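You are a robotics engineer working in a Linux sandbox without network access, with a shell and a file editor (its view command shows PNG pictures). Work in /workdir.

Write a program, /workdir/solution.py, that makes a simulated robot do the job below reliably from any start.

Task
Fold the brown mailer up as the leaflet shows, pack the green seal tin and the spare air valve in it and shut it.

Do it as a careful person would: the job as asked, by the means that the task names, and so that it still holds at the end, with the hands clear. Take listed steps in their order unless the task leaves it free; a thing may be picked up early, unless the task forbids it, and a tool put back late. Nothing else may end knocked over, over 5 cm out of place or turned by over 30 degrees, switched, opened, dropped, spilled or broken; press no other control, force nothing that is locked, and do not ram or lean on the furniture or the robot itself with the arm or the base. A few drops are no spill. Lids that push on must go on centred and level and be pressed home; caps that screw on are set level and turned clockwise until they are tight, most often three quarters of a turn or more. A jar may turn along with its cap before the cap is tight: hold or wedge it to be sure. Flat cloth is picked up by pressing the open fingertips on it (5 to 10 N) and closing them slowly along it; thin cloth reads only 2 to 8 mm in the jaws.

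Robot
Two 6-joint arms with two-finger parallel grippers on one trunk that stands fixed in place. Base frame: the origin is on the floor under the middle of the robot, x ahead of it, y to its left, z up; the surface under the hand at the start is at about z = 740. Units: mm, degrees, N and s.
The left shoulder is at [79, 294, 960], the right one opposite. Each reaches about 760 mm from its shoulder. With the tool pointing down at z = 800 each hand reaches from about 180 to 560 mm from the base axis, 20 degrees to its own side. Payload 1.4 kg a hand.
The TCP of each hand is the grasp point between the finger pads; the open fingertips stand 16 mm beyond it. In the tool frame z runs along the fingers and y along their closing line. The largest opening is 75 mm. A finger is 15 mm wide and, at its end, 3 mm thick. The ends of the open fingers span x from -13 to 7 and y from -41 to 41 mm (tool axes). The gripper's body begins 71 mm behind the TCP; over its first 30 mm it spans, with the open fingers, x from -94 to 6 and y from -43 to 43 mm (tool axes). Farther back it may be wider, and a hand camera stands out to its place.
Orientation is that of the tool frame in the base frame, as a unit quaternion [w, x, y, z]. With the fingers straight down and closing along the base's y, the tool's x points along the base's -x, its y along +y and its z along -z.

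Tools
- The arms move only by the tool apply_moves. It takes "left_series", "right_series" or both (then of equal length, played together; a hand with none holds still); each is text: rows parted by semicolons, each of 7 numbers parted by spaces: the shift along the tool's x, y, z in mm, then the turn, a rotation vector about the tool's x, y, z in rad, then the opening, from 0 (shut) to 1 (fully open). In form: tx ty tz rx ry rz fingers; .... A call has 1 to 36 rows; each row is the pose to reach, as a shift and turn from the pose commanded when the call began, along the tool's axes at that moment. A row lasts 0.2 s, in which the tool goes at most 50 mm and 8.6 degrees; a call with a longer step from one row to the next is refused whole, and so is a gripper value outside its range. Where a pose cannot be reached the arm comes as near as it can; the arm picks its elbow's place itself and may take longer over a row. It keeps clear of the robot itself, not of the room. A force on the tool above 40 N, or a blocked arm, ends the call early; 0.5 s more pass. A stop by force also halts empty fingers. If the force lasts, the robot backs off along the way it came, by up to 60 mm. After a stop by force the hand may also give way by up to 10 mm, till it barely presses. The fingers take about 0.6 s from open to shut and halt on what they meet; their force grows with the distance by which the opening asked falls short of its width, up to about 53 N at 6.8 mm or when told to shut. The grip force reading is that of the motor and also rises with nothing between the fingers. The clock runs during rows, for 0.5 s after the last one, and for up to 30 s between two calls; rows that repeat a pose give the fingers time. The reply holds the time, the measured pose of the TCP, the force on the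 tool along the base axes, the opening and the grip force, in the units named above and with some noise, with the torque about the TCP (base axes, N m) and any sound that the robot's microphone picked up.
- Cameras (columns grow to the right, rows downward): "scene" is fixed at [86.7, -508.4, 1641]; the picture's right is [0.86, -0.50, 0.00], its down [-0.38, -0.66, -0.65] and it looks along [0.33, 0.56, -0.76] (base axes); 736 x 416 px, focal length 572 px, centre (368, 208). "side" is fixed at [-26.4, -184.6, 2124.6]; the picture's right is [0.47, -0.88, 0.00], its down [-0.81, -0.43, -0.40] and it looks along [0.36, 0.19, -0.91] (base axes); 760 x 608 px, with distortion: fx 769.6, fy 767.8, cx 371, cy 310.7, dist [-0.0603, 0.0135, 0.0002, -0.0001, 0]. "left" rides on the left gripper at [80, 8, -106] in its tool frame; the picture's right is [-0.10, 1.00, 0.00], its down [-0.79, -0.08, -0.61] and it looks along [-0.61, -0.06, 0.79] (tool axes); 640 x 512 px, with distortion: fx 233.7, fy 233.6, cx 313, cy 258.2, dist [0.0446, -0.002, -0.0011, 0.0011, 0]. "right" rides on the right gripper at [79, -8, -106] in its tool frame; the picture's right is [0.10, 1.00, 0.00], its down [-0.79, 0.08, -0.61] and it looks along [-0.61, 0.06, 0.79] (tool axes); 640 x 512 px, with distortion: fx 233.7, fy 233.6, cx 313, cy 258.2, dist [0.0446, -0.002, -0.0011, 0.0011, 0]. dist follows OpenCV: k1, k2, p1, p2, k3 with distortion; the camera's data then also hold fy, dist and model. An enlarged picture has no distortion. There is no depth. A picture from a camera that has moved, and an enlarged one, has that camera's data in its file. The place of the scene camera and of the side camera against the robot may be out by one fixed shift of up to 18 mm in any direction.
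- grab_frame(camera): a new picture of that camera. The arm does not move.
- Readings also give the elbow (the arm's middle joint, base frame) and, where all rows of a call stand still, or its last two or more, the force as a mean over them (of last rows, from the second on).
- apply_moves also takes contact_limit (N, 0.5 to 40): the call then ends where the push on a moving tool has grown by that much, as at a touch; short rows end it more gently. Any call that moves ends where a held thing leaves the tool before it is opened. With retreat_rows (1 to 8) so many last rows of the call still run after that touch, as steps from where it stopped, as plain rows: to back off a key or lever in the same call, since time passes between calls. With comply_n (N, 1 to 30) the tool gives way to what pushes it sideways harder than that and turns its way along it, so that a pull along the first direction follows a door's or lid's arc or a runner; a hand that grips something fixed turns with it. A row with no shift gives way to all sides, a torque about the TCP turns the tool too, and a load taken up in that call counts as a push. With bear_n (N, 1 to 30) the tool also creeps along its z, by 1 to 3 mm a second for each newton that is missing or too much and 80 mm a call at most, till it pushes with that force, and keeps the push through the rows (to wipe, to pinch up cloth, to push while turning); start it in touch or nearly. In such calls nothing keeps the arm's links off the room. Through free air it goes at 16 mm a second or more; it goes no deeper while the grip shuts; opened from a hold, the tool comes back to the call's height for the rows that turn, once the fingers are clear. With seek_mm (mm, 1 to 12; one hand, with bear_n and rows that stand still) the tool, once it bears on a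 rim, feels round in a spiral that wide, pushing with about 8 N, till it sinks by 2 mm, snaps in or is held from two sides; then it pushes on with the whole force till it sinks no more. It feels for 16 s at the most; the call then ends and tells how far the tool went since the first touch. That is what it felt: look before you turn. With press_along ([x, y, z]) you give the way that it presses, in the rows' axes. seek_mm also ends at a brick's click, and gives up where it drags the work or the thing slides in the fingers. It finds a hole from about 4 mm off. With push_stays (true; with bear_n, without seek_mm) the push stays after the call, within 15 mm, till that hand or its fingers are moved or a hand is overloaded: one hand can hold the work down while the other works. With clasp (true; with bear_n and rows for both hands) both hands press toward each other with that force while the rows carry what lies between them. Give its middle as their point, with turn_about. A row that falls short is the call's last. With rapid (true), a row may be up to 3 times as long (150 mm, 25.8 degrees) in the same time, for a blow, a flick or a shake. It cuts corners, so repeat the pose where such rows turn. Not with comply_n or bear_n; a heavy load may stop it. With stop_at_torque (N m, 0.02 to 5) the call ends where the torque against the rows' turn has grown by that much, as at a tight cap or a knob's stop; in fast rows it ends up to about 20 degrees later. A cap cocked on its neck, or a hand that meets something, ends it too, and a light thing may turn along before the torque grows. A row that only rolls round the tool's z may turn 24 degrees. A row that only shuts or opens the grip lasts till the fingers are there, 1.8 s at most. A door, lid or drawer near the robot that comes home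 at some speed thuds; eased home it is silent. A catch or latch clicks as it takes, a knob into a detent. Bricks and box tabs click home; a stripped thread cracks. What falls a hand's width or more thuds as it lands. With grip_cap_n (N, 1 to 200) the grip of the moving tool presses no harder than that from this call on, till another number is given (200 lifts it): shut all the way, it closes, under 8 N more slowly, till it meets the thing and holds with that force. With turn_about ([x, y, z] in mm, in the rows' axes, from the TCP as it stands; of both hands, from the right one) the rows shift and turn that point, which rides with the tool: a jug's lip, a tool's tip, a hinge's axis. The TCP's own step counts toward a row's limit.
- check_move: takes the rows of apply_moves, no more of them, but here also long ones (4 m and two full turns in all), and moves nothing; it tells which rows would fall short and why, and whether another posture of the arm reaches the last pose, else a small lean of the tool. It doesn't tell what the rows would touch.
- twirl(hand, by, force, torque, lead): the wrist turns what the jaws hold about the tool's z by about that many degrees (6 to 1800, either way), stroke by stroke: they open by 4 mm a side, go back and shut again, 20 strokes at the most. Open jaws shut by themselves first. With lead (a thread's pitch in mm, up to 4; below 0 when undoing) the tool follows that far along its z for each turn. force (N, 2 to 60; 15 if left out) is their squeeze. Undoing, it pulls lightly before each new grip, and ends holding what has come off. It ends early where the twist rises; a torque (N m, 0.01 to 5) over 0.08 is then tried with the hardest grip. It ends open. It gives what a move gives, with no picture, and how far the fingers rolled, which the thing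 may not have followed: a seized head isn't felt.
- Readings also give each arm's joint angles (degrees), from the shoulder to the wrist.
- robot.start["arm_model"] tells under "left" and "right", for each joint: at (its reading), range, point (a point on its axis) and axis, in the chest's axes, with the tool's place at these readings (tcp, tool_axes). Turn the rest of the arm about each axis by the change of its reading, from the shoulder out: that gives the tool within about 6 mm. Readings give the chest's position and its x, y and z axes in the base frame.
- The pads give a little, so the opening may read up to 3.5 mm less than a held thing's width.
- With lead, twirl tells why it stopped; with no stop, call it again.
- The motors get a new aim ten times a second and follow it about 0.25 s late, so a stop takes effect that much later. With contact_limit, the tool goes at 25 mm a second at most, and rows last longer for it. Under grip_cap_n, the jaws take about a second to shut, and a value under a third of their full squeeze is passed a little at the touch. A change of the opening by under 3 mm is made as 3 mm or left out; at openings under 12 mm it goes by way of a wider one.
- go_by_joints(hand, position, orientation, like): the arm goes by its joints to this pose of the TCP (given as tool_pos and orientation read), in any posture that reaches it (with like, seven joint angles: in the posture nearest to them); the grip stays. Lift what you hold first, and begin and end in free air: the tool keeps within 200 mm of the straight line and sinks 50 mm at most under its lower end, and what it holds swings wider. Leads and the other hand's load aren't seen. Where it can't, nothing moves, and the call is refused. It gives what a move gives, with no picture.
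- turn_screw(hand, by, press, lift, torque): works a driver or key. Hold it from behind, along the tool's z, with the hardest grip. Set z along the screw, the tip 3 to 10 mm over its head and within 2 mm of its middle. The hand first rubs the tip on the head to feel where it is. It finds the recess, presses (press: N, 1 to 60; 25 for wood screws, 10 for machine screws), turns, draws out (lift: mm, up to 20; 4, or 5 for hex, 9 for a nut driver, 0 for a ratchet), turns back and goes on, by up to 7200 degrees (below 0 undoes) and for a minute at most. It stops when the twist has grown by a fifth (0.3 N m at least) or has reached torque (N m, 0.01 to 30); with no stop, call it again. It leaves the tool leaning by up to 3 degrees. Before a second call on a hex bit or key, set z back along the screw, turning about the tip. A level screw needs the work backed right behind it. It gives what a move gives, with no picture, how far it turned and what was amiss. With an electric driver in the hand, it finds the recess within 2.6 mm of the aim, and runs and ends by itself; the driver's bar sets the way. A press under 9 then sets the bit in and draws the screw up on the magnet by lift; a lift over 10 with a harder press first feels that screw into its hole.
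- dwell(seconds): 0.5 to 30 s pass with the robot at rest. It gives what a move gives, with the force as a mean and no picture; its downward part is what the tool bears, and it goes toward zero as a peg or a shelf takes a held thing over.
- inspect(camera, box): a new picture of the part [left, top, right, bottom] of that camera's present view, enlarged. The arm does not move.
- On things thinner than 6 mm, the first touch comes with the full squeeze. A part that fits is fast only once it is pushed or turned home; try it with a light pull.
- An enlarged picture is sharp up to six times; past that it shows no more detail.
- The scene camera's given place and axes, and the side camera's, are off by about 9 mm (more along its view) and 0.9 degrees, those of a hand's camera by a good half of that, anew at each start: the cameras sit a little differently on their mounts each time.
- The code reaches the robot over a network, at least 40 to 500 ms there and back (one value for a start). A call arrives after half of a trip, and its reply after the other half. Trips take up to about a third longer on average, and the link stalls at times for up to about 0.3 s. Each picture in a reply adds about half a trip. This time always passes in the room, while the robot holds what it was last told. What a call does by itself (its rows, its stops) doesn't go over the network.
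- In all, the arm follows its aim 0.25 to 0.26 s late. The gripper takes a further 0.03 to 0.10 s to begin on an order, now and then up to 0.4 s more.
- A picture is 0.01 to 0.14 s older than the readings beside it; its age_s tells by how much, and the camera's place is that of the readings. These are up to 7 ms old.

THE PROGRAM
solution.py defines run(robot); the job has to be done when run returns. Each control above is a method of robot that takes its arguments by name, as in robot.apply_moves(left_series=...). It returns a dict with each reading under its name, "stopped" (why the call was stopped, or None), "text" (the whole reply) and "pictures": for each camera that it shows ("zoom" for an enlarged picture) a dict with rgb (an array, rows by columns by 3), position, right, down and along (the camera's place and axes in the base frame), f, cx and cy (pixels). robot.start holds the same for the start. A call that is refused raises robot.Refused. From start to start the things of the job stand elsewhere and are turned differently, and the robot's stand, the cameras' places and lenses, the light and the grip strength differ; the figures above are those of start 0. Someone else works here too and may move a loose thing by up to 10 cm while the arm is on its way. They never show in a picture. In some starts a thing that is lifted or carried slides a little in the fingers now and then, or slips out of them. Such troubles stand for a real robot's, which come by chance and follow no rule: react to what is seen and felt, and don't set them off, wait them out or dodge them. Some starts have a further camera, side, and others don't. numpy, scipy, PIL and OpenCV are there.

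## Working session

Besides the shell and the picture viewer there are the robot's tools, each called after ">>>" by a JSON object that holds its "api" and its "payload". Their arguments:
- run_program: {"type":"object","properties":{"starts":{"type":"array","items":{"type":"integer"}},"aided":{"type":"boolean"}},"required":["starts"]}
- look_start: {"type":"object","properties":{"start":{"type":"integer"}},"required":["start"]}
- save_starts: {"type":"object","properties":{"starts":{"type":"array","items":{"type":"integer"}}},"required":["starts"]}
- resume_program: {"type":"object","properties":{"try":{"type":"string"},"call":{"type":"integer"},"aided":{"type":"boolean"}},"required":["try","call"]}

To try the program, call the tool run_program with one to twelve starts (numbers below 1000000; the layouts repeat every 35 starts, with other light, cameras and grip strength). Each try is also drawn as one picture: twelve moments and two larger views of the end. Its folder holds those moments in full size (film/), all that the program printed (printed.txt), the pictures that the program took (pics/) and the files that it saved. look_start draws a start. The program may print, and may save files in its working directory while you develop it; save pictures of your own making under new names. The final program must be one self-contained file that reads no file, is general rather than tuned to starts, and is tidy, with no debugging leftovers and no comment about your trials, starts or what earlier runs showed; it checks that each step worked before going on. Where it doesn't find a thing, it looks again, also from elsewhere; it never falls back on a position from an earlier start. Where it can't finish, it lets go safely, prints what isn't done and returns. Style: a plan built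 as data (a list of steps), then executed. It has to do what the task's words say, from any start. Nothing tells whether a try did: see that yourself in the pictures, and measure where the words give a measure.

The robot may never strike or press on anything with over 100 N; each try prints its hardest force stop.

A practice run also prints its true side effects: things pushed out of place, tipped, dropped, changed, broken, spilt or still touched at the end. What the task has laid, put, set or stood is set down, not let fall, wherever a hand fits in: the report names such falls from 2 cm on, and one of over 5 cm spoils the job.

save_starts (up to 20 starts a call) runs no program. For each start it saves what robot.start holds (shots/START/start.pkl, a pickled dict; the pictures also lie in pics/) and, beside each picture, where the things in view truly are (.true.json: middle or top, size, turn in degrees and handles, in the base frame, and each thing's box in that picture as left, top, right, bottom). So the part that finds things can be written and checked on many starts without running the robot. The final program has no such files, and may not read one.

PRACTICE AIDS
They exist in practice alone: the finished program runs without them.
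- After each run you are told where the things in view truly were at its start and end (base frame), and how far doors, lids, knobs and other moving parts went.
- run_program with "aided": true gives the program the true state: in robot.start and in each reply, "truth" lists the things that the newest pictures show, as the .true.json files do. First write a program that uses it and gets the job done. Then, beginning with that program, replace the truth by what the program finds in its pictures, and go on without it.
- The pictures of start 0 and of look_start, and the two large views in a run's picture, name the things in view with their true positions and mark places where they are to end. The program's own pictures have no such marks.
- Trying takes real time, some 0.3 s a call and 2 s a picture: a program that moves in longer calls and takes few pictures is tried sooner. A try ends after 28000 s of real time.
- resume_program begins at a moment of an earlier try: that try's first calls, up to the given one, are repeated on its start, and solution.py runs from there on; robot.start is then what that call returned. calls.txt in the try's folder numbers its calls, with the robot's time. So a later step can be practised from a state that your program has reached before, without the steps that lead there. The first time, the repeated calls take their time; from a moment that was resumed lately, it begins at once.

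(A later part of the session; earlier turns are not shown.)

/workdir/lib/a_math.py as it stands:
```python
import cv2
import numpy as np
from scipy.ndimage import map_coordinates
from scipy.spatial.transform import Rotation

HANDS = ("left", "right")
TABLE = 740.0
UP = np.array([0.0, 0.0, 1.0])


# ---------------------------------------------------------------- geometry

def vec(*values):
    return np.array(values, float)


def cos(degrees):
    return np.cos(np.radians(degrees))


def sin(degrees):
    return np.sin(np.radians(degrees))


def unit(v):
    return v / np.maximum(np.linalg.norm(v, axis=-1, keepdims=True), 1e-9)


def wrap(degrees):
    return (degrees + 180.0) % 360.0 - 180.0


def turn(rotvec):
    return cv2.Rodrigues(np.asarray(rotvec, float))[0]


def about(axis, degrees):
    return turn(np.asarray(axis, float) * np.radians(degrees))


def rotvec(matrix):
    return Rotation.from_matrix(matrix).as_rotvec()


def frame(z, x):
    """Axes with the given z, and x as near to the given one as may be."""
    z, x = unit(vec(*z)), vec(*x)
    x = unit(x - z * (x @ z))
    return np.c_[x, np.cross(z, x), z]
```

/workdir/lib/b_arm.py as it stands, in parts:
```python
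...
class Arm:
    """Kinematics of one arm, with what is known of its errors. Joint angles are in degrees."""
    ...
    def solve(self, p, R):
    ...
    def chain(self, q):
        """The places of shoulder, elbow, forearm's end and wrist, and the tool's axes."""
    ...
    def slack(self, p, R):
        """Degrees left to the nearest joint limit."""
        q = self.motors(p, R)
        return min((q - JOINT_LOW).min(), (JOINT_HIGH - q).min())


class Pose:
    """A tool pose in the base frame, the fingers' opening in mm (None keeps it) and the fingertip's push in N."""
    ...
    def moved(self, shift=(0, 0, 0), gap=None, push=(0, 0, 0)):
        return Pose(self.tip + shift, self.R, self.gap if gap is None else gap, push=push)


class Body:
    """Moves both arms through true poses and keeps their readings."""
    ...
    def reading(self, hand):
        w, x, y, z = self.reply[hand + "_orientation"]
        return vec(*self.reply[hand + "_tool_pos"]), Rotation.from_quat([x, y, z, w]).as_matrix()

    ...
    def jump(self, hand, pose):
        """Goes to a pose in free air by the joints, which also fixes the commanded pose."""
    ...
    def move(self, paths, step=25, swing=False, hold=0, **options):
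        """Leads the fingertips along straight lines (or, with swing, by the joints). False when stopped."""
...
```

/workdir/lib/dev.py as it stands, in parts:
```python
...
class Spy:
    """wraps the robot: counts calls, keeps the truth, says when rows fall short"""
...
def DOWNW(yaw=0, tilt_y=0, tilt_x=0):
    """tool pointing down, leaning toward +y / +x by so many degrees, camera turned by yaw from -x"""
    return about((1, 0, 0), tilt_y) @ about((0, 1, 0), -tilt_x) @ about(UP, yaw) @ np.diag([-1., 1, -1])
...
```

```bash
cd /workdir && cat lib/c_view.py lib/d_mailer.py
```

```text
# ---------------------------------------------------------------- pictures

MOUNT_SPREAD = vec(5, 5, 5, 0.5, 0.5, 0.5)
FINGER_DEPTH = vec(1.7, 0, -2.9, 0, 0, 0)
FINGER_SLANT = vec((-10.8, 10.9), (-14.6, 6.9), (-20.1, -0.1), (-25.8, -9.1), (-32.3, -19.1), (-38.2, -28.1), (-43.1, -35.1))
FINGER_BACK = vec((2.4, 11.9), (3.6, 4.9), (5.0, -3.1), (6.4, -11.1), (9.5, -19.1), (13.7, -29.1), (17.8, -39.1), (21.5, -48.1))


class View:
    """A picture with its camera's lens and place."""

    def __init__(self, picture):
        self.rgb = cv2.GaussianBlur(np.asarray(picture["rgb"], np.float32), (0, 0), 0.6)
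        self.focal = vec(picture["f"], picture.get("fy", picture["f"]))
        self.centre = vec(picture["cx"], picture["cy"])
        self.dist = vec(*picture.get("dist", (0, 0, 0, 0, 0)))
        self.p = vec(*picture["position"])
        u, _, v = np.linalg.svd(np.c_[picture["right"], picture["down"], picture["along"]])
        self.R = u @ v

    def project(self, points, place=None):
        p, R = place or (self.p, self.R)
        local = (points - p) @ R
        depth = np.maximum(local[..., 2], 1e-3)
        x, y = np.clip(local[..., 0] / depth, -2.5, 2.5), np.clip(local[..., 1] / depth, -2.5, 2.5)
        k1, k2, p1, p2, k3 = self.dist
        r2 = x * x + y * y
        k = 1 + r2 * (k1 + r2 * (k2 + r2 * k3))
        bent = x * k + 2 * p1 * x * y + p2 * (r2 + 2 * x * x), y * k + p1 * (r2 + 2 * y * y) + 2 * p2 * x * y
        return np.stack(bent, -1) * self.focal + self.centre

    def sample(self, image, uv):
        return map_coordinates(image, [uv[..., 1], uv[..., 0]], order=1, cval=np.nan)

    def normals(self, points, tangents, place=None):
        uv = self.project(points, place)
        along = unit(self.project(points + tangents, place) - uv)
        return uv, np.c_[-along[:, 1], along[:, 0]]


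def peaks(scores, offsets, least):
    """For each row, the offset of its best score to a part of a step, and whether it counts."""
    scores = np.nan_to_num(scores)
    best = scores.argmax(1)
    at, rows = np.clip(best, 1, scores.shape[1] - 2), np.arange(len(best))
    a, b, c = scores[rows, at - 1], scores[rows, at], scores[rows, at + 1]
    part = np.clip(0.5 * (a - c) / np.minimum(a - 2 * b + c, -1e-6), -0.5, 0.5)
    return offsets[at] + part * (offsets[1] - offsets[0]), (b > least) & (at == best)


def refine(residuals, x, mean, information, scale, rounds=3):
    """Robust Gauss-Newton steps under a Gaussian prior; gives the estimate and its information."""
    for _ in range(rounds):
        r = residuals(x)
        J = np.array([(residuals(x + 0.01 * e) - r) / 0.01 for e in np.eye(len(x))]).T
        weight = 1 / (scale ** 2 + r ** 2)
        H = J.T @ (J * weight[:, None]) + information
        x = x - np.linalg.solve(H, J.T @ (weight * r) + information @ (x - mean))
    return x, H


def displaced(place, change):
    p, R = place
    return p + change[:3], turn(np.radians(change[3:6])) @ R


def finger_outline(gap):
    points, tangents = [], []
    for side in (-1, 1):
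        slant = np.c_[FINGER_SLANT[:, 0], np.full(len(FINGER_SLANT), side * gap / 2), FINGER_SLANT[:, 1]]
        back = np.c_[np.full(len(FINGER_BACK), 7.0), side * (gap / 2 + FINGER_BACK[:, 0]), FINGER_BACK[:, 1]]
        for line, sense in ((slant, side), (back, -side)):
            for a, b in zip(line, line[1:]):
                points += [a + f * (b - a) for f in (0.125, 0.375, 0.625, 0.875)]
                tangents += [sense * unit(b - a)] * 4
        points += [vec(7, side * (gap / 2 + y), 14.7) for y in (1.2, 1.4, 1.6, 1.8)]
        tangents += [vec(0, -1, 0)] * 4
    return np.array(points), np.array(tangents)


def fit_mount(view, nominal, gap):
    """How the hand camera really sits, from the outline of the open fingers; None if they aren't clear."""
    points, tangents = finger_outline(gap)
    light, mount = view.rgb.max(2), np.zeros(6)
    for reach in (22, 12, 6, 3, 2):
        uv, normals = view.normals(points, tangents, displaced(nominal, mount))
        offsets = np.arange(-reach - 3, reach + 3.1, 0.5)
        line = view.sample(light, uv[:, None] + normals[:, None] * offsets[:, None])
        dark_inside = line[:, 2:-10] < np.minimum(100, 0.7 * line[:, 10:-2])
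        shift, found = peaks((line[:, 7:-5] - line[:, 5:-7]) * dark_inside, offsets[6:-6], 12)
        seen = uv + normals * shift[:, None]

        def residuals(x):
            return ((view.project(points, displaced(nominal, x)) - seen) * normals).sum(1)[found]

        mount, _ = refine(residuals, mount, 0, np.diag(MOUNT_SPREAD ** -2.0), reach / 5)
    return mount + FINGER_DEPTH if found.sum() > 85 and np.median(abs(residuals(mount))) < 0.35 else None


# ---------------------------------------------------------------- the mailer
# Its frame: origin on the table under the middle of the base, x to its right, y toward the lid.

BOARD = 3.0


def blank_panels():
    """Name -> (parent, point on the crease, axis of folding up, outline in the flat blank, creased sides)."""
    def both(half):
        return half + [(-x, y) for x, y in half[::-1]]

    panels = {
        "base": (None, (0, 0), (1, 0), both([(93.3, -51.5), (93.3, 51.5)]), {0, 1, 2, 3}),
        "front": ("base", (0, -51.5), (-1, 0), both([(10.7, -112.8), (91, -112.8), (91, -51.5)]), {1, 2, 3, 5}),
        "back": ("base", (0, 51.5), (1, 0), both([(91, 51.5), (91, 113.4)]), {0, 1, 2, 3}),
        "lid": ("back", (0, 112.5), (1, 0), both([(83, 112.5), (83, 213.6)]), {0, 1, 2, 3}),
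        "flap": ("lid", (0, 212), (1, 0), both([(77.8, 212), (77.8, 249), (75.3, 258.6), (67.8, 265.8), (58, 268.4)]), {9}),
    }
    ear = [(90, 55.2), (134.5, 55.2), (138, 58.7), (138, 95.2), (113.6, 109.3), (90, 110.8)]
    wing = [(82, 116.5), (91.5, 117.6), (101, 120.7), (110, 127.4), (121, 139.3), (134.6, 158.8), (134.6, 188.5), (82, 207.3)]
    for hand, s in (("left", -1), ("right", 1)):
        for name, parent, hinge, outline, creased in (
                ("front ear", "front", 90, [(x, -y) for x, y in ear], {5}),
                ("back ear", "back", 90, ear, {5}),
                ("wing", "lid", 82, wing, {7}),
                ("outer", "base", 93.3, [(93.3, -53.2), (155, -53.2), (155, 53.2), (93.3, 53.2)], {1, 3}),
                ("top", hand + " outer", 154.4, [(154.4, -48.8), (161.1, -48.8), (161.1, 48.8), (154.4, 48.8)], {0, 1, 2, 3}),
                ("inner", hand + " top", 161.1, [(161.1, -48.6), (221, -46.1), (221, -11), (221, 11), (221, 46.1), (161.1, 48.6)], {2, 5})):
            panels[f"{hand} {name}"] = parent, (s * hinge, 0), (0, -s), [(s * x, y) for x, y in outline], creased
    return panels


PANELS = blank_panels()


def edge_samples(outline, creased, step=5.0):
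    """Points along a panel's sides, with the direction that has the panel on its left, and which are cut."""
    corners = np.c_[np.array(outline, float), np.zeros(len(outline))]
    ahead = np.roll(corners, -1, 0)
    sense = np.sign(np.cross(corners, ahead)[:, 2].sum())
    rows = []
    for i, (a, b) in enumerate(zip(corners, ahead)):
        length = np.linalg.norm(b - a)
        if length >= 9:
            for f in np.linspace(3, length - 3, max(1, int(length / step))) / length:
                rows.append(np.r_[a + f * (b - a), sense * (b - a) / length, i not in creased])
    return np.array(rows)


EDGES = {name: edge_samples(panel[3], panel[4]) for name, panel in PANELS.items()}


class Mailer:
    """Where the mailer lies and how far each crease is folded."""

    def __init__(self, x, y, yaw):
        self.place = vec(x, y, yaw)
        self.angles = dict.fromkeys(PANELS, 0.0)

    @property
    def axes(self):
        return about(UP, self.place[2])

    def point(self, x, y, z):
        return vec(*self.place[:2], TABLE) + self.axes @ vec(x, y, z)

    def local(self, point):
        return (point - self.point(0, 0, 0)) @ self.axes

    def pose(self, point, along, back, gap=None, of=TIP, push=(0, 0, 0)):
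        """A tool pose from the fingertip's place, the fingers' direction and the camera's side."""
        return Pose(self.point(*point), self.axes @ frame(along, back), gap, of, self.axes @ push)

    def frames(self):
        """For each panel, the turn and shift that take the flat blank's middle plane to its place."""
        frames = {None: (self.axes, self.point(0, 0, BOARD / 2))}
        for name, (parent, hinge, axis, _, _) in PANELS.items():
            (R, p), hinge, fold = frames[parent], vec(*hinge, 0), about((*axis, 0), self.angles[name])
            frames[name] = R @ fold, p + R @ (hinge - fold @ hinge)
        return frames


def blank_outline(mailer):
    """Points and tangents of the flat blank's upper edge, but for the narrow slits."""
    rows = np.concatenate([edges[edges[:, 6] > 0] for edges in EDGES.values()])
    rows = rows[~((abs(abs(rows[:, 1]) - 54.2) < 1.5) & (abs(rows[:, 0]) < 140))]
    return mailer.point(0, 0, BOARD) + rows[:, :3] @ mailer.axes.T, rows[:, 3:6] @ mailer.axes.T


def fit_on_blank(view, place, mailer, reaches):
    """The camera's true place over the flat blank, as a change of the given one, with its information."""
    points, tangents = blank_outline(mailer)
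    red, blue = view.rgb[..., 0], view.rgb[..., 2]
    warmth = (red - blue) / (red + blue + 20)
    change, prior = np.zeros(6), np.diag(vec(30, 30, 30, 10, 10, 10) ** -2.0)
    for reach in reaches:
        uv, normals = view.normals(points, tangents, displaced(place, change))
        offsets = np.arange(-reach - 4, reach + 4.1, 0.5)
        spots = uv[:, None] + normals[:, None] * offsets[:, None]
        light, tint = view.sample(red, spots), view.sample(warmth, spots)
        card_to_table = (tint[:, 2:-14] > 0.08) & (tint[:, 16:] < -0.04)
        shift, found = peaks((light[:, 7:-9] - light[:, 9:-7]) * card_to_table, offsets[8:-8], 8)
        seen = uv + normals * shift[:, None]
        if found.sum() < 40:
            return None

        def residuals(x):
            return ((view.project(points, displaced(place, x)) - seen) * normals).sum(1)[found]

        change, information = refine(residuals, change, 0, prior, reach / 6)
    return (change, information) if np.median(abs(residuals(change))) < 0.45 else None
```

```bash
cd /workdir && cat lib/e_eyes.py lib/dev.py mk.py src/x2.py
```

```text
# ---------------------------------------------------------------- the hands' cameras

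class Eyes:
    """Takes pictures with the hands' cameras and calibrates the arms on the flat blank."""

    def __init__(self, body):
        self.body = body
        self.nominal = {}
        self.sightings = []

    def look(self, hand):
        """A picture whose camera stands where the calibration puts it, and the motor angles."""
        view, arm = View(self.body.robot.grab_frame(camera=hand)["pictures"][hand]), self.body.arms[hand]
        if hand not in self.nominal:
            p, R = self.body.reading(hand)
            self.nominal[hand] = R.T @ (view.p - p), R.T @ view.R
        R = view.R @ self.nominal[hand][1].T
        view.q = arm.solve(view.p - R @ self.nominal[hand][0], R)
        view.p, view.R = self.camera(hand, view.q)
        return view

    def camera(self, hand, q, calibration=None):
        arm = self.body.arms[hand]
        p, R = arm.true_pose(q, calibration)
        offset, axes = displaced(self.nominal[hand], arm.mount)
        return p + R @ offset, R @ axes

    def find_mount(self, hand, view):
        mount = fit_mount(view, self.nominal[hand], self.body.gap(hand))
        if mount is not None:
            self.body.arms[hand].mount = mount
            view.p, view.R = self.camera(hand, view.q)
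        return mount is not None

    def sight_blank(self, hand, view, mailer):
        """Adds one picture of the flat blank to the calibration."""
        known = sum(sighting[0] == hand for sighting in self.sightings)
        fit = fit_on_blank(view, (view.p, view.R), mailer, (25, 14, 7, 4, 3) if known < 4 else (12, 6, 3, 3))
        if fit is None:
            return False
        p, R = displaced((view.p, view.R), fit[0])
        spread = np.linalg.inv(fit[1]) + np.diag(vec(0.5, 0.5, 0.5, 0.15, 0.15, 0.15) ** 2)
        weight = np.linalg.cholesky(np.linalg.inv(spread)).T
        self.sightings.append((hand, view.q, mailer.local(p), mailer.axes.T @ R, weight))
        self.calibrate(mailer)
        return True

    def calibrate(self, mailer):
        arms, count = self.body.arms, len(CALIBRATION_SPREAD)

        def residuals(x):
            blank, misses = Mailer(*x[2 * count:]), []
            for hand, q, place, axes, weight in self.sightings:
                p, R = self.camera(hand, q, x[count * HANDS.index(hand):][:count])
                miss = np.r_[p - blank.point(*place), np.degrees(rotvec(R @ (blank.axes @ axes).T))]
                misses.append(weight @ miss)
            return np.concatenate(misses) / 3

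        x = np.r_[arms["left"].calibration, arms["right"].calibration, mailer.place]
        spread = np.r_[CALIBRATION_SPREAD, CALIBRATION_SPREAD, 50, 50, 20]
        x, _ = refine(residuals, x, np.r_[np.zeros(2 * count), mailer.place], np.diag(spread ** -2.0) / 9, 1.0, 2)
        arms["left"].calibration, arms["right"].calibration, mailer.place = x[:count], x[count:2 * count], x[2 * count:]
        self.miss = residuals(x).reshape(-1, 6) * 3


# ---------------------------------------------------------------- development only
import pickle, base64
np.set_printoptions(precision=1, suppress=True, linewidth=200)
TN = {'front wall': 'front', 'back wall': 'back', 'tuck flap': 'flap'}
def short(n):
    n = n.replace('brown mailer ', '')
    return TN.get(n, n.replace(' wall top', ' top').replace(' lid wing', ' wing').replace(' wall', ''))
def abbr(n): return ''.join(w[0] for w in n.split()).upper() if ' ' in n else n
class Spy:
    """wraps the robot: counts calls, keeps the truth, says when rows fall short"""
    def __init__(s, robot, calls=0):
        s.r = robot; s.start = robot.start; s.Refused = robot.Refused; s.truth = {}; s.fresh = set(); s.calls = calls; s.clock = 0; s.check = False; s.keep(robot.start); s.log = []
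    def keep(s, r):
        if r.get('truth'): s.fresh = {short(t['name']) for t in r['truth']}
        for t in r.get('truth', []): s.truth[short(t['name'])] = t
        s.clock = r.get('clock', s.clock)
        return r
    def __getattr__(s, name):
        def call(**kw):
            s.calls += 1
            r = s.keep(getattr(s.r, name)(**kw))
            if r.get('stopped'): print('   STOP', s.calls, r['stopped'][:110])
            if name == 'apply_moves' and 'short' in r['text']: print('   SHORT', s.calls, [l for l in r['text'].split('\n') if 'short' in l][0][:200])
            return r
        return call
    def angles(s, *names):
        return ' '.join(f"{abbr(n)}={s.truth[n]['now']:.0f}" + ('' if n in s.fresh else '?') for n in names if n in s.truth)
    def where(s):
        t = s.truth['brown mailer']; return f"{t['centre']} {t['yaw']}"
_rows = Body.rows
def rows_checked(self, paths, step, swing):
    rows = _rows(self, paths, step, swing)
    for h, row in rows.items():
        Q = np.array([q for q, *_ in row]); sl = np.minimum(Q - JOINT_LOW, JOINT_HIGH - Q)
        if sl.min() < 0: print('   LIMIT', h, 'joint', sl.min(0).argmin() + 1, Q[sl.min(1).argmin()])
    return rows
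Body.rows = rows_checked
def checkpoint(name, spy, **things):
    body = things['body']; body.robot = None; reply = body.reply; body.reply = {k: v for k, v in reply.items() if k != 'pictures'}
    import copy
    state = {k: flat(v) for k, v in things.items()}
    pickle.dump((spy.calls, state), open(f'ck_{name}.pkl', 'wb')); body.robot = spy
    print('CHECKPOINT', name, 'call', spy.calls)
def flat(o):
    if isinstance(o, (Body, Arm, Eyes, Mailer, Pose)): return ('obj', type(o).__name__, {k: flat(v) for k, v in o.__dict__.items() if k not in ('robot', 'body', 'eyes')})
    if isinstance(o, dict): return {k: flat(v) for k, v in o.items()}
    return o
def unflat(o):
    if isinstance(o, tuple) and len(o) == 3 and isinstance(o[0], str) and o[0] == 'obj':
        c = globals()[o[1]]; x = c.__new__(c); x.__dict__.update({k: unflat(v) for k, v in o[2].items()}); return x
    if isinstance(o, dict): return {k: unflat(v) for k, v in o.items()}
    return o
def restore(robot):
    calls, state = pickle.loads(base64.b64decode(STATE)); state = unflat(state); spy = Spy(robot, calls)
    state['body'].robot = spy; state['eyes'].body = state['body']
    return spy, state['body'], state['eyes'], state['mailer']
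def DOWNW(yaw=0, tilt_y=0, tilt_x=0):
    """tool pointing down, leaning toward +y / +x by so many degrees, camera turned by yaw from -x"""
    return about((1, 0, 0), tilt_y) @ about((0, 1, 0), -tilt_x) @ about(UP, yaw) @ np.diag([-1., 1, -1])
def dev_calibrate(robot):
    spy = Spy(robot); body = Body(spy); eyes = Eyes(body)
    t = spy.truth['brown mailer']; mailer = Mailer(*t['centre'][:2], t['yaw']); c = mailer.point(0, 0, 0)
    park = lambda s: Pose(vec(320, s * 330, 880), DOWNW(), 75)
    body.jump('left', park(1)); body.jump('right', park(-1))
    for h, s in (('right', -1), ('left', 1)):
        L = [(0, 20, 110, 0, 0, 0), (0, 40, 50, -45, 0, 0), (-20, 40, 50, 0, 35, 0), (0, 20, 50, 90, 30, 0), (0, 40, 50, 60, 0, 0), (20, 40, 50, 0, -5, 35), (-60, 70, 50, 20, -15, -5)]
        for i, (x, y, z, yaw, ty, tx) in enumerate(L):
            body.move({h: Pose(vec(min(c[0], 410) + x, s * max(y + s * c[1], y - 20), TABLE + z), DOWNW(-s * yaw, -s * ty, tx), 75)}, step=40, swing=True, hold=1)
            v = eyes.look(h)
            if i == 0 and not eyes.find_mount(h, v): print('no mount')
            if not eyes.sight_blank(h, v, mailer): print('no fit', h, i)
        body.move({h: [body.aimed(h).moved((0, 0, 50)), park(s).moved(gap=0)]}, step=40, swing=True)
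    print('miss', eyes.miss.std(0), 'mailer', mailer.place, spy.where())
    checkpoint('cal', spy, body=body, eyes=eyes, mailer=mailer)
    return spy, body, eyes, mailer
def begin(robot):
    return restore(robot) if STATE else dev_calibrate(robot)
import sys,base64,glob
src=''.join(open(f).read() for f in sorted(glob.glob('/workdir/lib/[a-z]_*.py')))+open('/workdir/lib/dev.py').read()
if len(sys.argv)>2: src+='STATE=%r\n'%base64.b64encode(open(sys.argv[2],'rb').read())
else: src+='STATE=None\n'
open('/workdir/solution.py','w').write(src+open(sys.argv[1]).read())
def run(robot):
    spy, body, eyes, m = begin(robot)
    def st(tag):
        eyes.look('right'); print(tag, m.local(body.pose('right').tip), spy.angles('front','right front ear','left front ear','right outer'), spy.where())
    hold=lambda z,f=0,y=38: m.pose((5,y,z),(sin(25),0,-cos(25)),(-1,-.5,0),0,push=(0,0,-f))
    tip=lambda y,z,n=0,f=0: m.pose((30,y,z),(-sin(20),0,-cos(20)),(1,0,0),0,push=(0,n,-f))
    body.move({'right':tip(-120,60),'left':hold(60)},step=40,swing=True)
    body.move({'right':[tip(-120,12),tip(-120,0,0,4)],'left':[hold(12),hold(3,25)]},step=10)
    print('touch',m.local(body.pose('right').tip),m.local(body.pose('left').tip),body.reply['right_wrist_force'],body.reply['left_wrist_force'])
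    body.move({'right':[tip(-115.5,0,5,2),tip(-115.5,0,10,0)]},step=3); print('pre',m.local(body.pose('right').tip))
    arc=lambda a,n: tip(-51.5-61.3*cos(a)-2.7,61.3*sin(a),n,-2*cos(a))
    body.move({'right':arc(4,10)},step=1.5)
    body.move({'right':[arc(15,9),arc(30,6),arc(45,4),arc(55,2.5)]},step=6); st('55')
    sw=lambda a,r=42: tip(-51.5-r*cos(a)-5*sin(a),r*sin(a)-2*cos(a),2*sin(a),-2*cos(a))
    body.move({'right':[sw(70),sw(90)]},step=8); st('90')
    for a in (110,135,160,178):
        body.move({'right':[sw(k) for k in np.linspace(90,a,5)]},step=10); st(f'a{a}')
        body.move({'right':[sw(k,46) for k in np.linspace(a,70,5)]+[tip(-105,40)]},step=15); st('   rel')
```

```bash
cd /workdir && ls start0/pics runs | head -60; cat src/x4.py; python3 -c "
import pickle
g=pickle.load(open('runs/025_start5/guard.pkl','rb'))
import collections
print(len(g))
c=collections.Counter((x[0]<250, x[-1][:60]) for x in g)
for k,v in c.most_common(12): print(k,v)
"
```

```text
runs:
003_start1
004_start21
005_start23
006_start1
007_start2
008_start2
009_start2
010_start2
011_start2
012_start2
013_start2
014_start2
015_start2
016_start2
017_start1
018_start16
018_start2
019_start1
019_start16
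020_start1
020_start16
020_start2
021_start2
021_start5
022_start5
023_start5
024_start3
024_start5
025_start5

start0/pics:
000_left.json
000_left.png
000_right.json
000_right.png
000_scene.json
000_scene.png
000_side.json
000_side.png
import re
def run(robot):
    spy = Spy(robot); body = Body(spy)
    park = lambda s: Pose(vec(330, s * 300, 880), DOWNW(), 75)
    body.jump('left', park(1)); body.jump('right', park(-1))
    rng=np.random.default_rng(1); out=[]
    def series(h,poses,g):
        p0,R0=body.arms[h].command
        return '; '.join(' '.join(f'{v:.4f}' for v in (*(R0.T@(P.p-p0)),*rotvec(R0.T@P.R),g)) for P in poses)
    def rand(h,s,c):
        for _ in range(200):
            R=DOWNW(-s*rng.uniform(-70,130),-s*rng.uniform(-10,55),rng.uniform(-15,45)); P=Pose(c+vec(rng.uniform(-70,70),0,rng.uniform(0,60)),R)
            if all(body.arms[h].slack(Q.p,Q.R)>3 for Q in (P.moved((0,s*-10,0)),P.moved((0,s*170,0)))): return P
    for k in range(330):
        g=k%2
        if k<250:
            c=vec(400,rng.uniform(-50,0),745); L=rand('left',1,c); Rr=rand('right',-1,c)
            ds=[170,170]+list(np.linspace(165,0,34)); LP=[L.moved((0,d,0)) for d in ds]; RP=[Rr.moved((0,-d,0)) for d in ds]
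            t=robot.check_move(left_series=series('left',LP,g),right_series=series('right',RP,g))['text']
        else:
            c=vec(400,rng.uniform(-300,50),745); Rr=Pose(c+vec(0,0,rng.uniform(0,60)),DOWNW(rng.uniform(-70,130),rng.uniform(-10,55),rng.uniform(-15,55)))
            RP=[Rr.moved((-d,0,0)) for d in [0,0]+list(np.linspace(7,240,34))]; LP=[park(1)]*36
            t=robot.check_move(right_series=series('right',RP,g))['text']
        out.append((k,g,[(P.p,P.R) for P in LP],[(P.p,P.R) for P in RP],t))
        if k in (0,1,2,250,251): print(t[:420])
    pickle.dump(out,open('guard.pkl','wb'))
330
(True, 'every row is in reach') 217
(False, 'right hand would fall short: row 13, 14, 15, 16, 17, 18, 19,') 6
(False, 'right hand would fall short: row 12, 13, 14, 15, 16, 17, 18,') 6
(False, 'right hand would fall short: row 27, 28, 29, 30, 31, 32, 33,') 5
(False, 'right hand would fall short: row 30, 31, 32, 33, 34, 35, 36 ') 5
(False, 'right hand would fall short: row 18, 19, 20, 21, 22, 23, 24,') 5
(False, 'right hand would fall short: row 24, 25, 26, 27, 28, 29, 30,') 5
(True, 'left hand would fall short: row 30 (row 30: the arm would me') 4
(False, 'right hand would fall short: row 32, 33, 34, 35, 36 (row 32:') 4
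(False, 'right hand would fall short: row 20, 21, 22, 23, 24, 25, 26,') 4
(True, 'left hand would fall short: row 35 (row 35: the arm would me') 3
(False, 'right hand would fall short: row 25, 26, 27, 28, 29, 30, 31,') 3
```

View /workdir/start0/pics/000_scene.png

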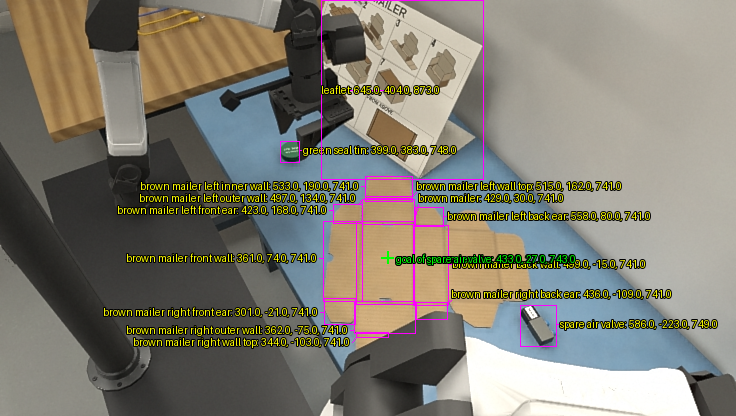

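```bash
cd /workdir && python3 -c "
import pickle,re
import numpy as np
np.set_printoptions(precision=0,suppress=True,linewidth=200)
exec(open('lib/a_math.py').read());exec(open('lib/b_arm.py').read())
g=pickle.load(open('runs/025_start5/guard.pkl','rb'))
import collections
c=collections.Counter(re.sub(r'[0-9, ]+',' ',x[-1])[:150] for x in g)
for k,v in c.most_common(): print(v,k)
A=Arm('right')
out=[]
for k,gp,LP,RP,t in g:
    if k>=250:
        m=re.search(r'row (\d+): the arm would meet the robot',t)
        if m:
            n=int(m.group(1))-1
            p,R=RP[n]; q=A.solve(p,R); pts,_=A.chain(q)
            out.append((pts[3],pts[2],p+R@vec(80,-8,-122),p,q))
for o in sorted(out,key=lambda o:o[0][1])[::2]: print(*o)
"
```

```text
217 every row is in reach
73 right hand would fall short: row (row : the arm would meet the robot's body; short by . mm and . degrees; no clear posture reaches the last pose from 
23 left hand would fall short: row (row : the arm would meet the other arm; short by . mm and . degrees; another posture of the arm reaches the last pose
10 right hand would fall short: row (row : the arm would meet the other arm; short by . mm and . degrees; another posture of the arm reaches the last pos
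7 right hand would fall short: row (row : joint at its end ( is at the shoulder); short by . mm and . degrees; no clear posture reaches the last pose fr
[ 242. -441.  917.] [ 272. -463.  980.] [ 156. -345.  947.] [ 203. -309.  813.] [-38.  26. 136.  48.  28.   5.]
[ 255. -382.  919.] [ 295. -399.  979.] [ 222. -439.  805.] [ 206. -296.  778.] [ -23.   25.  139.   51.   34. -115.]
[ 209. -368.  917.] [ 166. -348.  974.] [ 177. -376.  789.] [ 303. -303.  789.] [-25.  10. 172. -42.  44. -31.]
[ 215. -358.  909.] [ 162. -338.  957.] [ 171. -270.  821.] [ 316. -265.  805.] [-20.  19. 174. -63.  40.  27.]
[ 221. -340.  882.] [ 172. -328.  936.] [ 172. -249.  800.] [ 311. -265.  756.] [-14.  32. 172. -67.  26.  35.]
[ 218. -324.  919.] [ 161. -315.  966.] [ 172. -248.  821.] [ 317. -250.  799.] [ -9.  13. 176. -60.  24.  30.]
[ 247. -275.  927.] [ 255. -274. 1001.] [ 176. -164.  927.] [ 204. -188.  785.] [  8.  11. 153.  22.  19.  67.]
[ 227. -267.  879.] [ 207. -271.  950.] [ 165. -155.  910.] [ 222. -128.  778.] [ 11.  24. 165. -25.  38.  80.]
[ 232. -254.  918.] [ 213. -259.  989.] [ 317. -310.  834.] [ 272. -191.  763.] [  15.    9.  162.   -6.   31. -106.]
[ 241. -244.  907.] [ 188. -260.  957.] [ 175. -227.  794.] [ 299. -152.  774.] [ 17.  20. 168. -56.  22.  13.]
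[ 267. -226.  970.] [ 285. -219. 1042.] [ 167. -310.  955.] [ 192. -260.  819.] [ 20.   9. 140.  46.   2. -19.]
[ 215. -222.  907.] [ 167. -246.  958.] [ 171. -250.  786.] [ 284. -160.  762.] [ 27.  19. 172. -57.   9.  -2.]
[ 299. -210.  897.] [ 289. -214.  971.] [ 173. -198.  862.] [ 245. -121.  761.] [ 21.  26. 142.   3.  32.  22.]
[ 160. -201.  909.] [ 132. -228.  972.] [ 171. -324.  863.] [ 262. -247.  779.] [ 45.   9. 176. -36. -29. -39.]
[ 213. -193.  906.] [ 160. -230.  943.] [172. -96. 827.] [316. -99. 807.] [ 35.  28. 171. -79.  -7.  66.]
[ 212. -186.  928.] [ 162. -223.  968.] [ 174. -158.  805.] [ 316. -126.  806.] [ 37.  14. 170. -61. -13.  31.]
[ 205. -171.  909.] [ 168. -205.  964.] [  87. -120.  884.] [179. -36. 807.] [ 41.  17. 166. -46.  31.  66.]
[ 154. -167.  900.] [ 117. -220.  936.] [ 226. -235.  813.] [270. -97. 795.] [ 55.  34. 176. -91.  -9. -44.]
[ 218. -158.  893.] [ 177. -195.  941.] [176. -49. 831.] [311. -70. 778.] [ 42.  28. 163. -60. -13.  84.]
[ 199. -154.  940.] [ 171. -183. 1003.] [ 182. -238.  840.] [ 239. -120.  776.] [ 46.   4. 161. -17.   3. -19.]
[ 212. -140.  938.] [ 176. -178.  991.] [ 173. -181.  818.] [ 297. -108.  792.] [ 46.  10. 160. -34. -16.  10.]
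[ 224. -128.  982.] [ 229. -123. 1055.] [ 261. -246.  938.] [ 218. -176.  817.] [ 46.   8. 137.  41.   3. -60.]
[ 221. -115.  883.] [ 189. -151.  940.] [171.   7. 870.] [272.  -0. 766.] [ 49.  30. 153. -44.  -2. 111.]
[ 242. -110.  942.] [ 245. -106. 1016.] [139. -37. 903.] [196. -87. 778.] [ 46.  19. 135.  30.   2.  87.]
[ 300. -103.  912.] [ 263. -133.  969.] [184. -89. 851.] [264.  21. 799.] [ 39.  28. 138. -26.  35.  39.]
[249. -95. 920.] [261. -81. 992.] [ 132. -153.  908.] [ 176. -136.  770.] [ 47.  28. 128.  38.   2.  25.]
[225. -75. 946.] [ 225.  -75. 1020.] [119. -20. 891.] [200. -61. 777.] [ 54.  20. 132.  28.  -5.  85.]
[271. -74. 920.] [253. -93. 990.] [171.  -3. 872.] [269.  -4. 763.] [ 47.  27. 132.   1.   2.  79.]
[246. -69. 888.] [230. -89. 958.] [135.   2. 895.] [189.  35. 764.] [ 51.  32. 136.  -8.  25.  88.]
[231. -40. 977.] [ 233.  -37. 1051.] [ 169. -150.  939.] [215. -92. 814.] [ 57.  21. 120.  41.  -6.   2.]
[223. -33. 920.] [202. -68. 982.] [173. -32. 798.] [317. -20. 777.] [ 59.  27. 135. -16. -37.  48.]
[170. -28. 904.] [158. -58. 971.] [ 179. -141.  837.] [276. -54. 771.] [ 68.  28. 138. -11. -38. -10.]
[207. -13. 980.] [ 207.  -13. 1054.] [ 147. -120.  932.] [219. -67. 817.] [ 63.  22. 118.  39. -15.  12.]
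[178.  -8. 940.] [ 163.  -45. 1002.] [ 246. -105.  882.] [273.  11. 797.] [ 68.  23. 134.  -9. -18. -43.]
[272.   9. 938.] [ 263.   -5. 1010.] [164. -32. 875.] [243.  32. 770.] [ 55.  34. 111.  21.   5.  34.]
[255.  28. 951.] [ 252.   22. 1024.] [307. -60. 867.] [235.  32. 780.] [ 59.  35. 105.  34.  20. -59.]
[255.  53. 927.] [ 261.   64. 1000.] [309. -58. 879.] [241.   1. 764.] [ 61.  46.  93.  51.   8. -56.]
```

```bash
cd /workdir && cat > src/x4.py <<'EOF'
def run(robot):
    spy = Spy(robot); body = Body(spy)
    park = lambda s: Pose(vec(330, s * 380, 900), DOWNW(), 75)
    body.jump('left', park(1)); body.jump('right', park(-1))
    rng=np.random.default_rng(int(robot.start['right_tool_pos'][0]*10)); out=[]
    def series(h,poses,g):
        p0,R0=body.arms[h].command
        return '; '.join(' '.join(f'{v:.4f}' for v in (*(R0.T@(P.p-p0)),*rotvec(R0.T@P.R),g)) for P in poses)
    def rand(h,s,c,w):
        for _ in range(500):
            R=DOWNW(-s*rng.uniform(-70,130),-s*rng.uniform(0,55),rng.uniform(-15,40)); P=Pose(c+vec(rng.uniform(-w,w),0,rng.uniform(-w,w)),R)
            if all(body.arms[h].slack(Q.p,Q.R)>3 for Q in (P.moved((0,s*-40,0)),P.moved((0,s*250,0)))): return P
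    for k in range(14):
        L=rand('left',1,vec(400,0,850),10); L.gap=75*(k%3==0)
        body.move({'left':L},step=45,swing=True,hold=1); lp=body.reading('left')
        for j in range(16):
            g=int(j%3==0); Rr=rand('right',-1,vec(400,0,850),60)
            RP=[Rr.moved((0,-d,0)) for d in [250,250]+list(np.linspace(230,-34,34))]
            out.append((lp,L.gap,g,[(P.p,P.R) for P in RP],robot.check_move(right_series=series('right',RP,g))['text']))
    pickle.dump(out,open('guard.pkl','wb'))
EOF
python3 mk.py src/x4.py
```

```text
(no output)
```

>>> {"api": "run_program", "payload": {"starts": [5,3], "aided": true}}

```text
start 5: the program ran to its end; ended at 89 s after 240 calls; force stops 0; side effects: none; picture: runs/026_start5/film.png
truly, at the start (base frame, mm): brown mailer middle [429.0, -55.0, 741.0], turned -80.0 degrees; green seal tin middle [387.0, 261.0, 748.0], turned 145.0 degrees; brown mailer inside top [433.0, -54.0, 743.0], turned -80.0 degrees; spare air valve middle [538.0, -284.0, 749.0], turned 16.0 degrees; brown mailer left front ear middle [330.0, 41.0, 741.0], turned to -0.0 degrees (shut 90.0, open 0.0); brown mailer left wall top middle [401.0, 100.0, 741.0], turned to -0.0 degrees (shut 90.0, open 0.0); brown mailer left outer wall middle [407.0, 67.0, 741.0], turned to -0.0 degrees (shut 90.0, open 0.0); brown mailer left inner wall middle [395.0, 133.0, 741.0], turned to -0.0 degrees (shut 90.0, open 0.0); brown mailer front wall middle [348.0, -69.0, 741.0], turned to 0.0 degrees (shut 90.0, open 0.0); brown mailer left back ear middle [488.0, 70.0, 741.0], turned to 0.0 degrees (shut 90.0, open 0.0); brown mailer back wall middle [510.0, -41.0, 741.0], turned to -0.0 degrees (shut 90.0, open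 0.0); brown mailer right front ear middle [369.0, -180.0, 741.0], turned to -0.0 degrees (shut 90.0, open 0.0); brown mailer right outer wall middle [451.0, -177.0, 741.0], turned to -0.0 degrees (shut 90.0, open 0.0); brown mailer left lid wing middle [570.0, 76.0, 741.0], turned to 0.0 degrees (shut 90.0, open 0.0); brown mailer right inner wall middle [463.0, -243.0, 741.0], turned to -0.0 degrees (shut 90.0, open 0.0); brown mailer right wall top middle [457.0, -210.0, 741.0], turned to -0.0 degrees (shut 90.0, open 0.0)
truly, at the end (base frame, mm): brown mailer middle [429.0, -55.0, 741.0], turned -80.0 degrees; green seal tin middle [387.0, 261.0, 748.0], turned 145.0 degrees; brown mailer inside top [433.0, -54.0, 743.0], turned -80.0 degrees; spare air valve middle [538.0, -284.0, 749.0], turned 16.0 degrees; brown mailer left outer wall middle [407.0, 67.0, 741.0], turned to -0.0 degrees (shut 90.0, open 0.0); brown mailer left front ear middle [330.0, 41.0, 741.0], turned to -0.0 degrees (shut 90.0, open 0.0); brown mailer front wall middle [348.0, -69.0, 741.0], turned to 0.0 degrees (shut 90.0, open 0.0); brown mailer left wall top middle [401.0, 100.0, 741.0], turned to -0.0 degrees (shut 90.0, open 0.0); brown mailer left back ear middle [488.0, 70.0, 741.0], turned to 0.0 degrees (shut 90.0, open 0.0); brown mailer back wall middle [510.0, -41.0, 741.0], turned to -0.0 degrees (shut 90.0, open 0.0); brown mailer left inner wall middle [395.0, 133.0, 741.0], turned to -0.0 degrees (shut 90.0, open 0.0); brown mailer right front ear middle [369.0, -180.0, 741.0], turned to -0.0 degrees (shut 90.0, open 0.0); brown mailer right outer wall middle [451.0, -177.0, 741.0], turned to -0.0 degrees (shut 90.0, open 0.0); brown mailer left lid wing middle [570.0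, 76.0, 741.0], turned to 0.0 degrees (shut 90.0, open 0.0); brown mailer lid middle [589.0, -26.0, 741.0], turned to -0.0 degrees (shut 90.0, open 0.0); brown mailer right back ear middle [528.0, -152.0, 741.0], turned to 0.0 degrees (shut 90.0, open 0.0)
truly, parts that move: brown mailer left front ear turns from 90 (shut) to 0 (open) degrees: -0 at the start, -0 to -0 on the way, -0 at the end; brown mailer left wall top turns from 90 (shut) to 0 (open) degrees: -0 at the start, -0 to -0 on the way, -0 at the end; brown mailer left outer wall turns from 90 (shut) to 0 (open) degrees: -0 at the start, -0 to -0 on the way, -0 at the end; brown mailer left inner wall turns from 90 (shut) to 0 (open) degrees: -0 at the start, -0 to -0 on the way, -0 at the end; brown mailer front wall turns from 90 (shut) to 0 (open) degrees: 0 at the start, 0 to 0 on the way, 0 at the end; brown mailer left back ear turns from 90 (shut) to 0 (open) degrees: 0 at the start, 0 to 0 on the way, 0 at the end; brown mailer back wall turns from 90 (shut) to 0 (open) degrees: -0 at the start, -0 to -0 on the way, -0 at the end; brown mailer right front ear turns from 90 (shut) to 0 (open) degrees: -0 at the start, -0 to -0 on the way, -0 at the end

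start 3: the program ran to its end; ended at 85 s after 240 calls; force stops 0; side effects: none; picture: runs/026_start3/film.png
truly, at the start (base frame, mm): brown mailer middle [447.0, -25.0, 741.0], turned -82.0 degrees; green seal tin middle [506.0, 349.0, 748.0], turned 11.0 degrees; brown mailer inside top [451.0, -25.0, 743.0], turned -82.0 degrees; spare air valve middle [421.0, -317.0, 749.0], turned 23.0 degrees; brown mailer front wall middle [366.0, -36.0, 741.0], turned to 0.0 degrees (shut 90.0, open 0.0); brown mailer right front ear middle [383.0, -148.0, 741.0], turned to -0.0 degrees (shut 90.0, open 0.0); brown mailer left front ear middle [352.0, 75.0, 741.0], turned to -0.0 degrees (shut 90.0, open 0.0); brown mailer right outer wall middle [465.0, -148.0, 741.0], turned to -0.0 degrees (shut 90.0, open 0.0); brown mailer right wall top middle [469.0, -181.0, 741.0], turned to -0.0 degrees (shut 90.0, open 0.0); brown mailer right inner wall middle [474.0, -214.0, 741.0], turned to -0.0 degrees (shut 90.0, open 0.0); brown mailer left outer wall middle [430.0, 98.0, 741.0], turned to -0.0 degrees (shut 90.0, open 0.0); brown mailer back wall middle [529.0, -14.0, 741.0], turned to -0.0 degrees (shut 90.0, open 0.0); brown mailer right back ear middle [543.0, -125.0, 741.0], turned to 0.0 degrees (shut 90.0, open 0.0); brown mailer left wall top middle [425.0, 131.0, 741.0], turned to -0.0 degrees (shut 90.0, open 0.0); brown mailer left inner wall middle [421.0, 164.0, 741.0], turned to -0.0 degrees (shut 90.0, open 0.0); brown mailer left back ear middle [511.0, 98.0, 741.0], turned to 0.0 degrees (shut 90.0, open 0.0)
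truly, at the end (base frame, mm): brown mailer middle [447.0, -25.0, 741.0], turned -82.0 degrees; green seal tin middle [506.0, 349.0, 748.0], turned 11.0 degrees; brown mailer inside top [451.0, -25.0, 743.0], turned -82.0 degrees; spare air valve middle [421.0, -317.0, 749.0], turned 23.0 degrees; brown mailer front wall middle [366.0, -36.0, 741.0], turned to 0.0 degrees (shut 90.0, open 0.0); brown mailer left front ear middle [352.0, 75.0, 741.0], turned to -0.0 degrees (shut 90.0, open 0.0); brown mailer left outer wall middle [430.0, 98.0, 741.0], turned to -0.0 degrees (shut 90.0, open 0.0); brown mailer left wall top middle [425.0, 131.0, 741.0], turned to -0.0 degrees (shut 90.0, open 0.0); brown mailer back wall middle [529.0, -14.0, 741.0], turned to -0.0 degrees (shut 90.0, open 0.0); brown mailer left back ear middle [511.0, 98.0, 741.0], turned to 0.0 degrees (shut 90.0, open 0.0); brown mailer right front ear middle [383.0, -148.0, 741.0], turned to -0.0 degrees (shut 90.0, open 0.0); brown mailer left inner wall middle [421.0, 164.0, 741.0], turned to -0.0 degrees (shut 90.0, open 0.0); brown mailer right outer wall middle [465.0, -148.0, 741.0], turned to -0.0 degrees (shut 90.0, open 0.0); brown mailer right back ear middle [543.0, -125.0, 741.0], turned to 0.0 degrees (shut 90.0, open 0.0); brown mailer right wall top middle [469.0, -181.0, 741.0], turned to -0.0 degrees (shut 90.0, open 0.0); brown mailer lid middle [608.0, -2.0, 741.0], turned to -0.0 degrees (shut 90.0, open 0.0)
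truly, parts that move: brown mailer front wall turns from 90 (shut) to 0 (open) degrees: 0 at the start, 0 to 0 on the way, 0 at the end; brown mailer right front ear turns from 90 (shut) to 0 (open) degrees: -0 at the start, -0 to -0 on the way, -0 at the end; brown mailer left front ear turns from 90 (shut) to 0 (open) degrees: -0 at the start, -0 to -0 on the way, -0 at the end; brown mailer right outer wall turns from 90 (shut) to 0 (open) degrees: -0 at the start, -0 to -0 on the way, -0 at the end; brown mailer right wall top turns from 90 (shut) to 0 (open) degrees: -0 at the start, -0 to -0 on the way, -0 at the end; brown mailer right inner wall turns from 90 (shut) to 0 (open) degrees: -0 at the start, -0 to -0 on the way, -0 at the end; brown mailer left outer wall turns from 90 (shut) to 0 (open) degrees: -0 at the start, -0 to -0 on the way, -0 at the end; brown mailer back wall turns from 90 (shut) to 0 (open) degrees: -0 at the start, -0 to -0 on the way, -0 at the end
```

```bash
cd /workdir && cat > clear.py <<'EOF'
# development: point-cloud model of a hand and wrist, for clearances
import numpy as np
from scipy.spatial import cKDTree
def _box(x0,x1,y0,y1,z0,z1,s=6):
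    g=np.meshgrid(*[np.linspace(a,b,max(2,int(abs(b-a)/s)+1)) for a,b in ((x0,x1),(y0,y1),(z0,z1))],indexing='ij')
    P=np.stack(g,-1); m=np.ones(P.shape[:3],bool); m[1:-1,1:-1,1:-1]=False; return P[m]
def _cyl(a,b,r,s=7):
    a,b=np.array(a,float),np.array(b,float); z=(b-a)/np.linalg.norm(b-a); x=np.cross(z,[.3,.5,.8]); x/=np.linalg.norm(x); y=np.cross(z,x)
    t=np.linspace(0,2*np.pi,int(6.3*r/s),endpoint=False); ring=np.cos(t)[:,None]*x+np.sin(t)[:,None]*y
    return np.concatenate([a+f*(b-a)+r*ring for f in np.linspace(0,1,int(np.linalg.norm(b-a)/s)+2)]+[c+k*r*ring for c in (a,b) for k in (.3,.65)])
def finger(gap,side):
    P=[]
    for z in np.arange(16,-49,-2.5):
        x0=np.interp(-z,[-16,-14,-3,16,32,41,45],[-8,-10,-20,-40,-60,-80,-100]); th=np.interp(-z,[-16,11,29,48],[3,6.4,14,21])
        for x in np.linspace(x0,7,max(3,int((7-x0)/4))):
            P+= [(x,side*gap/2,z),(x,side*(gap/2+th*np.interp(x,[x0,min(x0+25,-1)],[.5 if z<0 else 1,1])),z)]
    return np.array(P)
def parts(hand,gap):
    cy=8 if hand=='left' else -8
    w=35+gap/2
    return {'finger':np.r_[finger(gap,1),finger(gap,-1)],'carriage':_box(-100,7,-w,w,-48,-60),'body':_box(-100,6,-43,43,-60,-85),
      'motor':_cyl((-44,0,-85),(-44,0,-195),29),'camera':np.r_[_box(64,96,cy-16,cy+16,-106,-138),_cyl((0,cy,-80),(70,cy,-122),6)]}
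_cache={}
def cloud(arm,p,R,gap):
    key=(arm.hand,round(gap))
    if key not in _cache: _cache[key]=parts(arm.hand,gap)
    out={k:p+v@R.T for k,v in _cache[key].items()}
    q=arm.solve(p,R); pts,_=arm.chain(q)
    o=np.array([np.cos(np.radians(q[0])),np.sin(np.radians(q[0])),0]); ac=np.array([-o[1],o[0],0])
    lean=np.radians(q[1]+q[2]+q[3]); x=o*np.cos(lean)-np.array([0,0,1])*np.sin(lean)
    out['j5']=_cyl(pts[3]-30*x,pts[3]-85*x,30); out['j4']=_cyl(pts[2]-35*ac,pts[2]+35*ac,32); out['fore']=_cyl(pts[1],pts[2],33,12)
    return out
def nearest(A,B):
    best=(1e9,)
    for ka,a in A.items():
        t=cKDTree(a)
        for kb,b in B.items():
            if np.linalg.norm(a.mean(0)-b.mean(0))>350: continue
            d=t.query(b,distance_upper_bound=min(best[0],200))[0].min()
            if d<best[0]: best=(d,ka,kb)
    return best
EOF
cat > v/guard2.py <<'EOF'
import pickle,re,sys,collections
sys.path.insert(0,'/workdir')
exec(open('/workdir/lib/a_math.py').read());exec(open('/workdir/lib/b_arm.py').read())
from clear import *
np.set_printoptions(precision=0,suppress=True,linewidth=200)
L,Rr=Arm('left'),Arm('right'); res=collections.defaultdict(list); free=[]
for s in (5,3):
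    for lp,lg,g,RP,t in pickle.load(open(f'/workdir/runs/026_start{s}/guard.pkl','rb')):
        m=re.search(r'row (\d+): the arm would meet the other',t); A=cloud(L,*lp,lg)
        if m and int(m.group(1))>3:
            n=int(m.group(1))-1; (p0,R),(p1,_)=RP[n-1],RP[n]
            d=nearest(A,cloud(Rr,(p0+p1)/2,R,75*g)); res[tuple(sorted(d[1:]))].append(d[0])
        elif 'every' in t: free.append(nearest(A,cloud(Rr,*RP[-1],75*g))[0])
for k,v in sorted(res.items(),key=lambda kv:-len(kv[1])): print(k,len(v),np.percentile(v,[0,25,50,75,100]))
print('free',np.sort(free)[:20])
EOF
python3 v/guard2.py
```

```text
('body', 'finger') 42 [ 0.  0.  0.  1. 10.]
('finger', 'finger') 39 [0. 0. 0. 1. 2.]
('carriage', 'finger') 38 [0. 0. 1. 1. 2.]
('body', 'carriage') 33 [0. 0. 1. 1. 1.]
('body', 'body') 14 [0. 0. 1. 1. 7.]
('carriage', 'carriage') 10 [0. 0. 1. 1. 1.]
('carriage', 'motor') 10 [0. 0. 1. 1. 4.]
('body', 'j5') 9 [ 1.  1.  2.  2. 22.]
('camera', 'carriage') 7 [0. 0. 0. 1. 2.]
('body', 'motor') 6 [0. 0. 0. 0. 1.]
('finger', 'motor') 4 [0. 0. 1. 1. 1.]
('camera', 'motor') 3 [0. 0. 1. 1. 1.]
('body', 'camera') 3 [1. 1. 1. 1. 1.]
('camera', 'j5') 3 [0. 1. 1. 1. 1.]
('carriage', 'j5') 3 [1. 1. 1. 2. 3.]
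('camera', 'finger') 3 [1. 1. 1. 1. 1.]
('camera', 'camera') 1 [1. 1. 1. 1. 1.]
('j5', 'motor') 1 [2. 2. 2. 2. 2.]
free [0. 0. 0. 0. 0. 0. 0. 0. 0. 0. 0. 0. 0. 0. 0. 0. 0. 0. 0. 0.]
```

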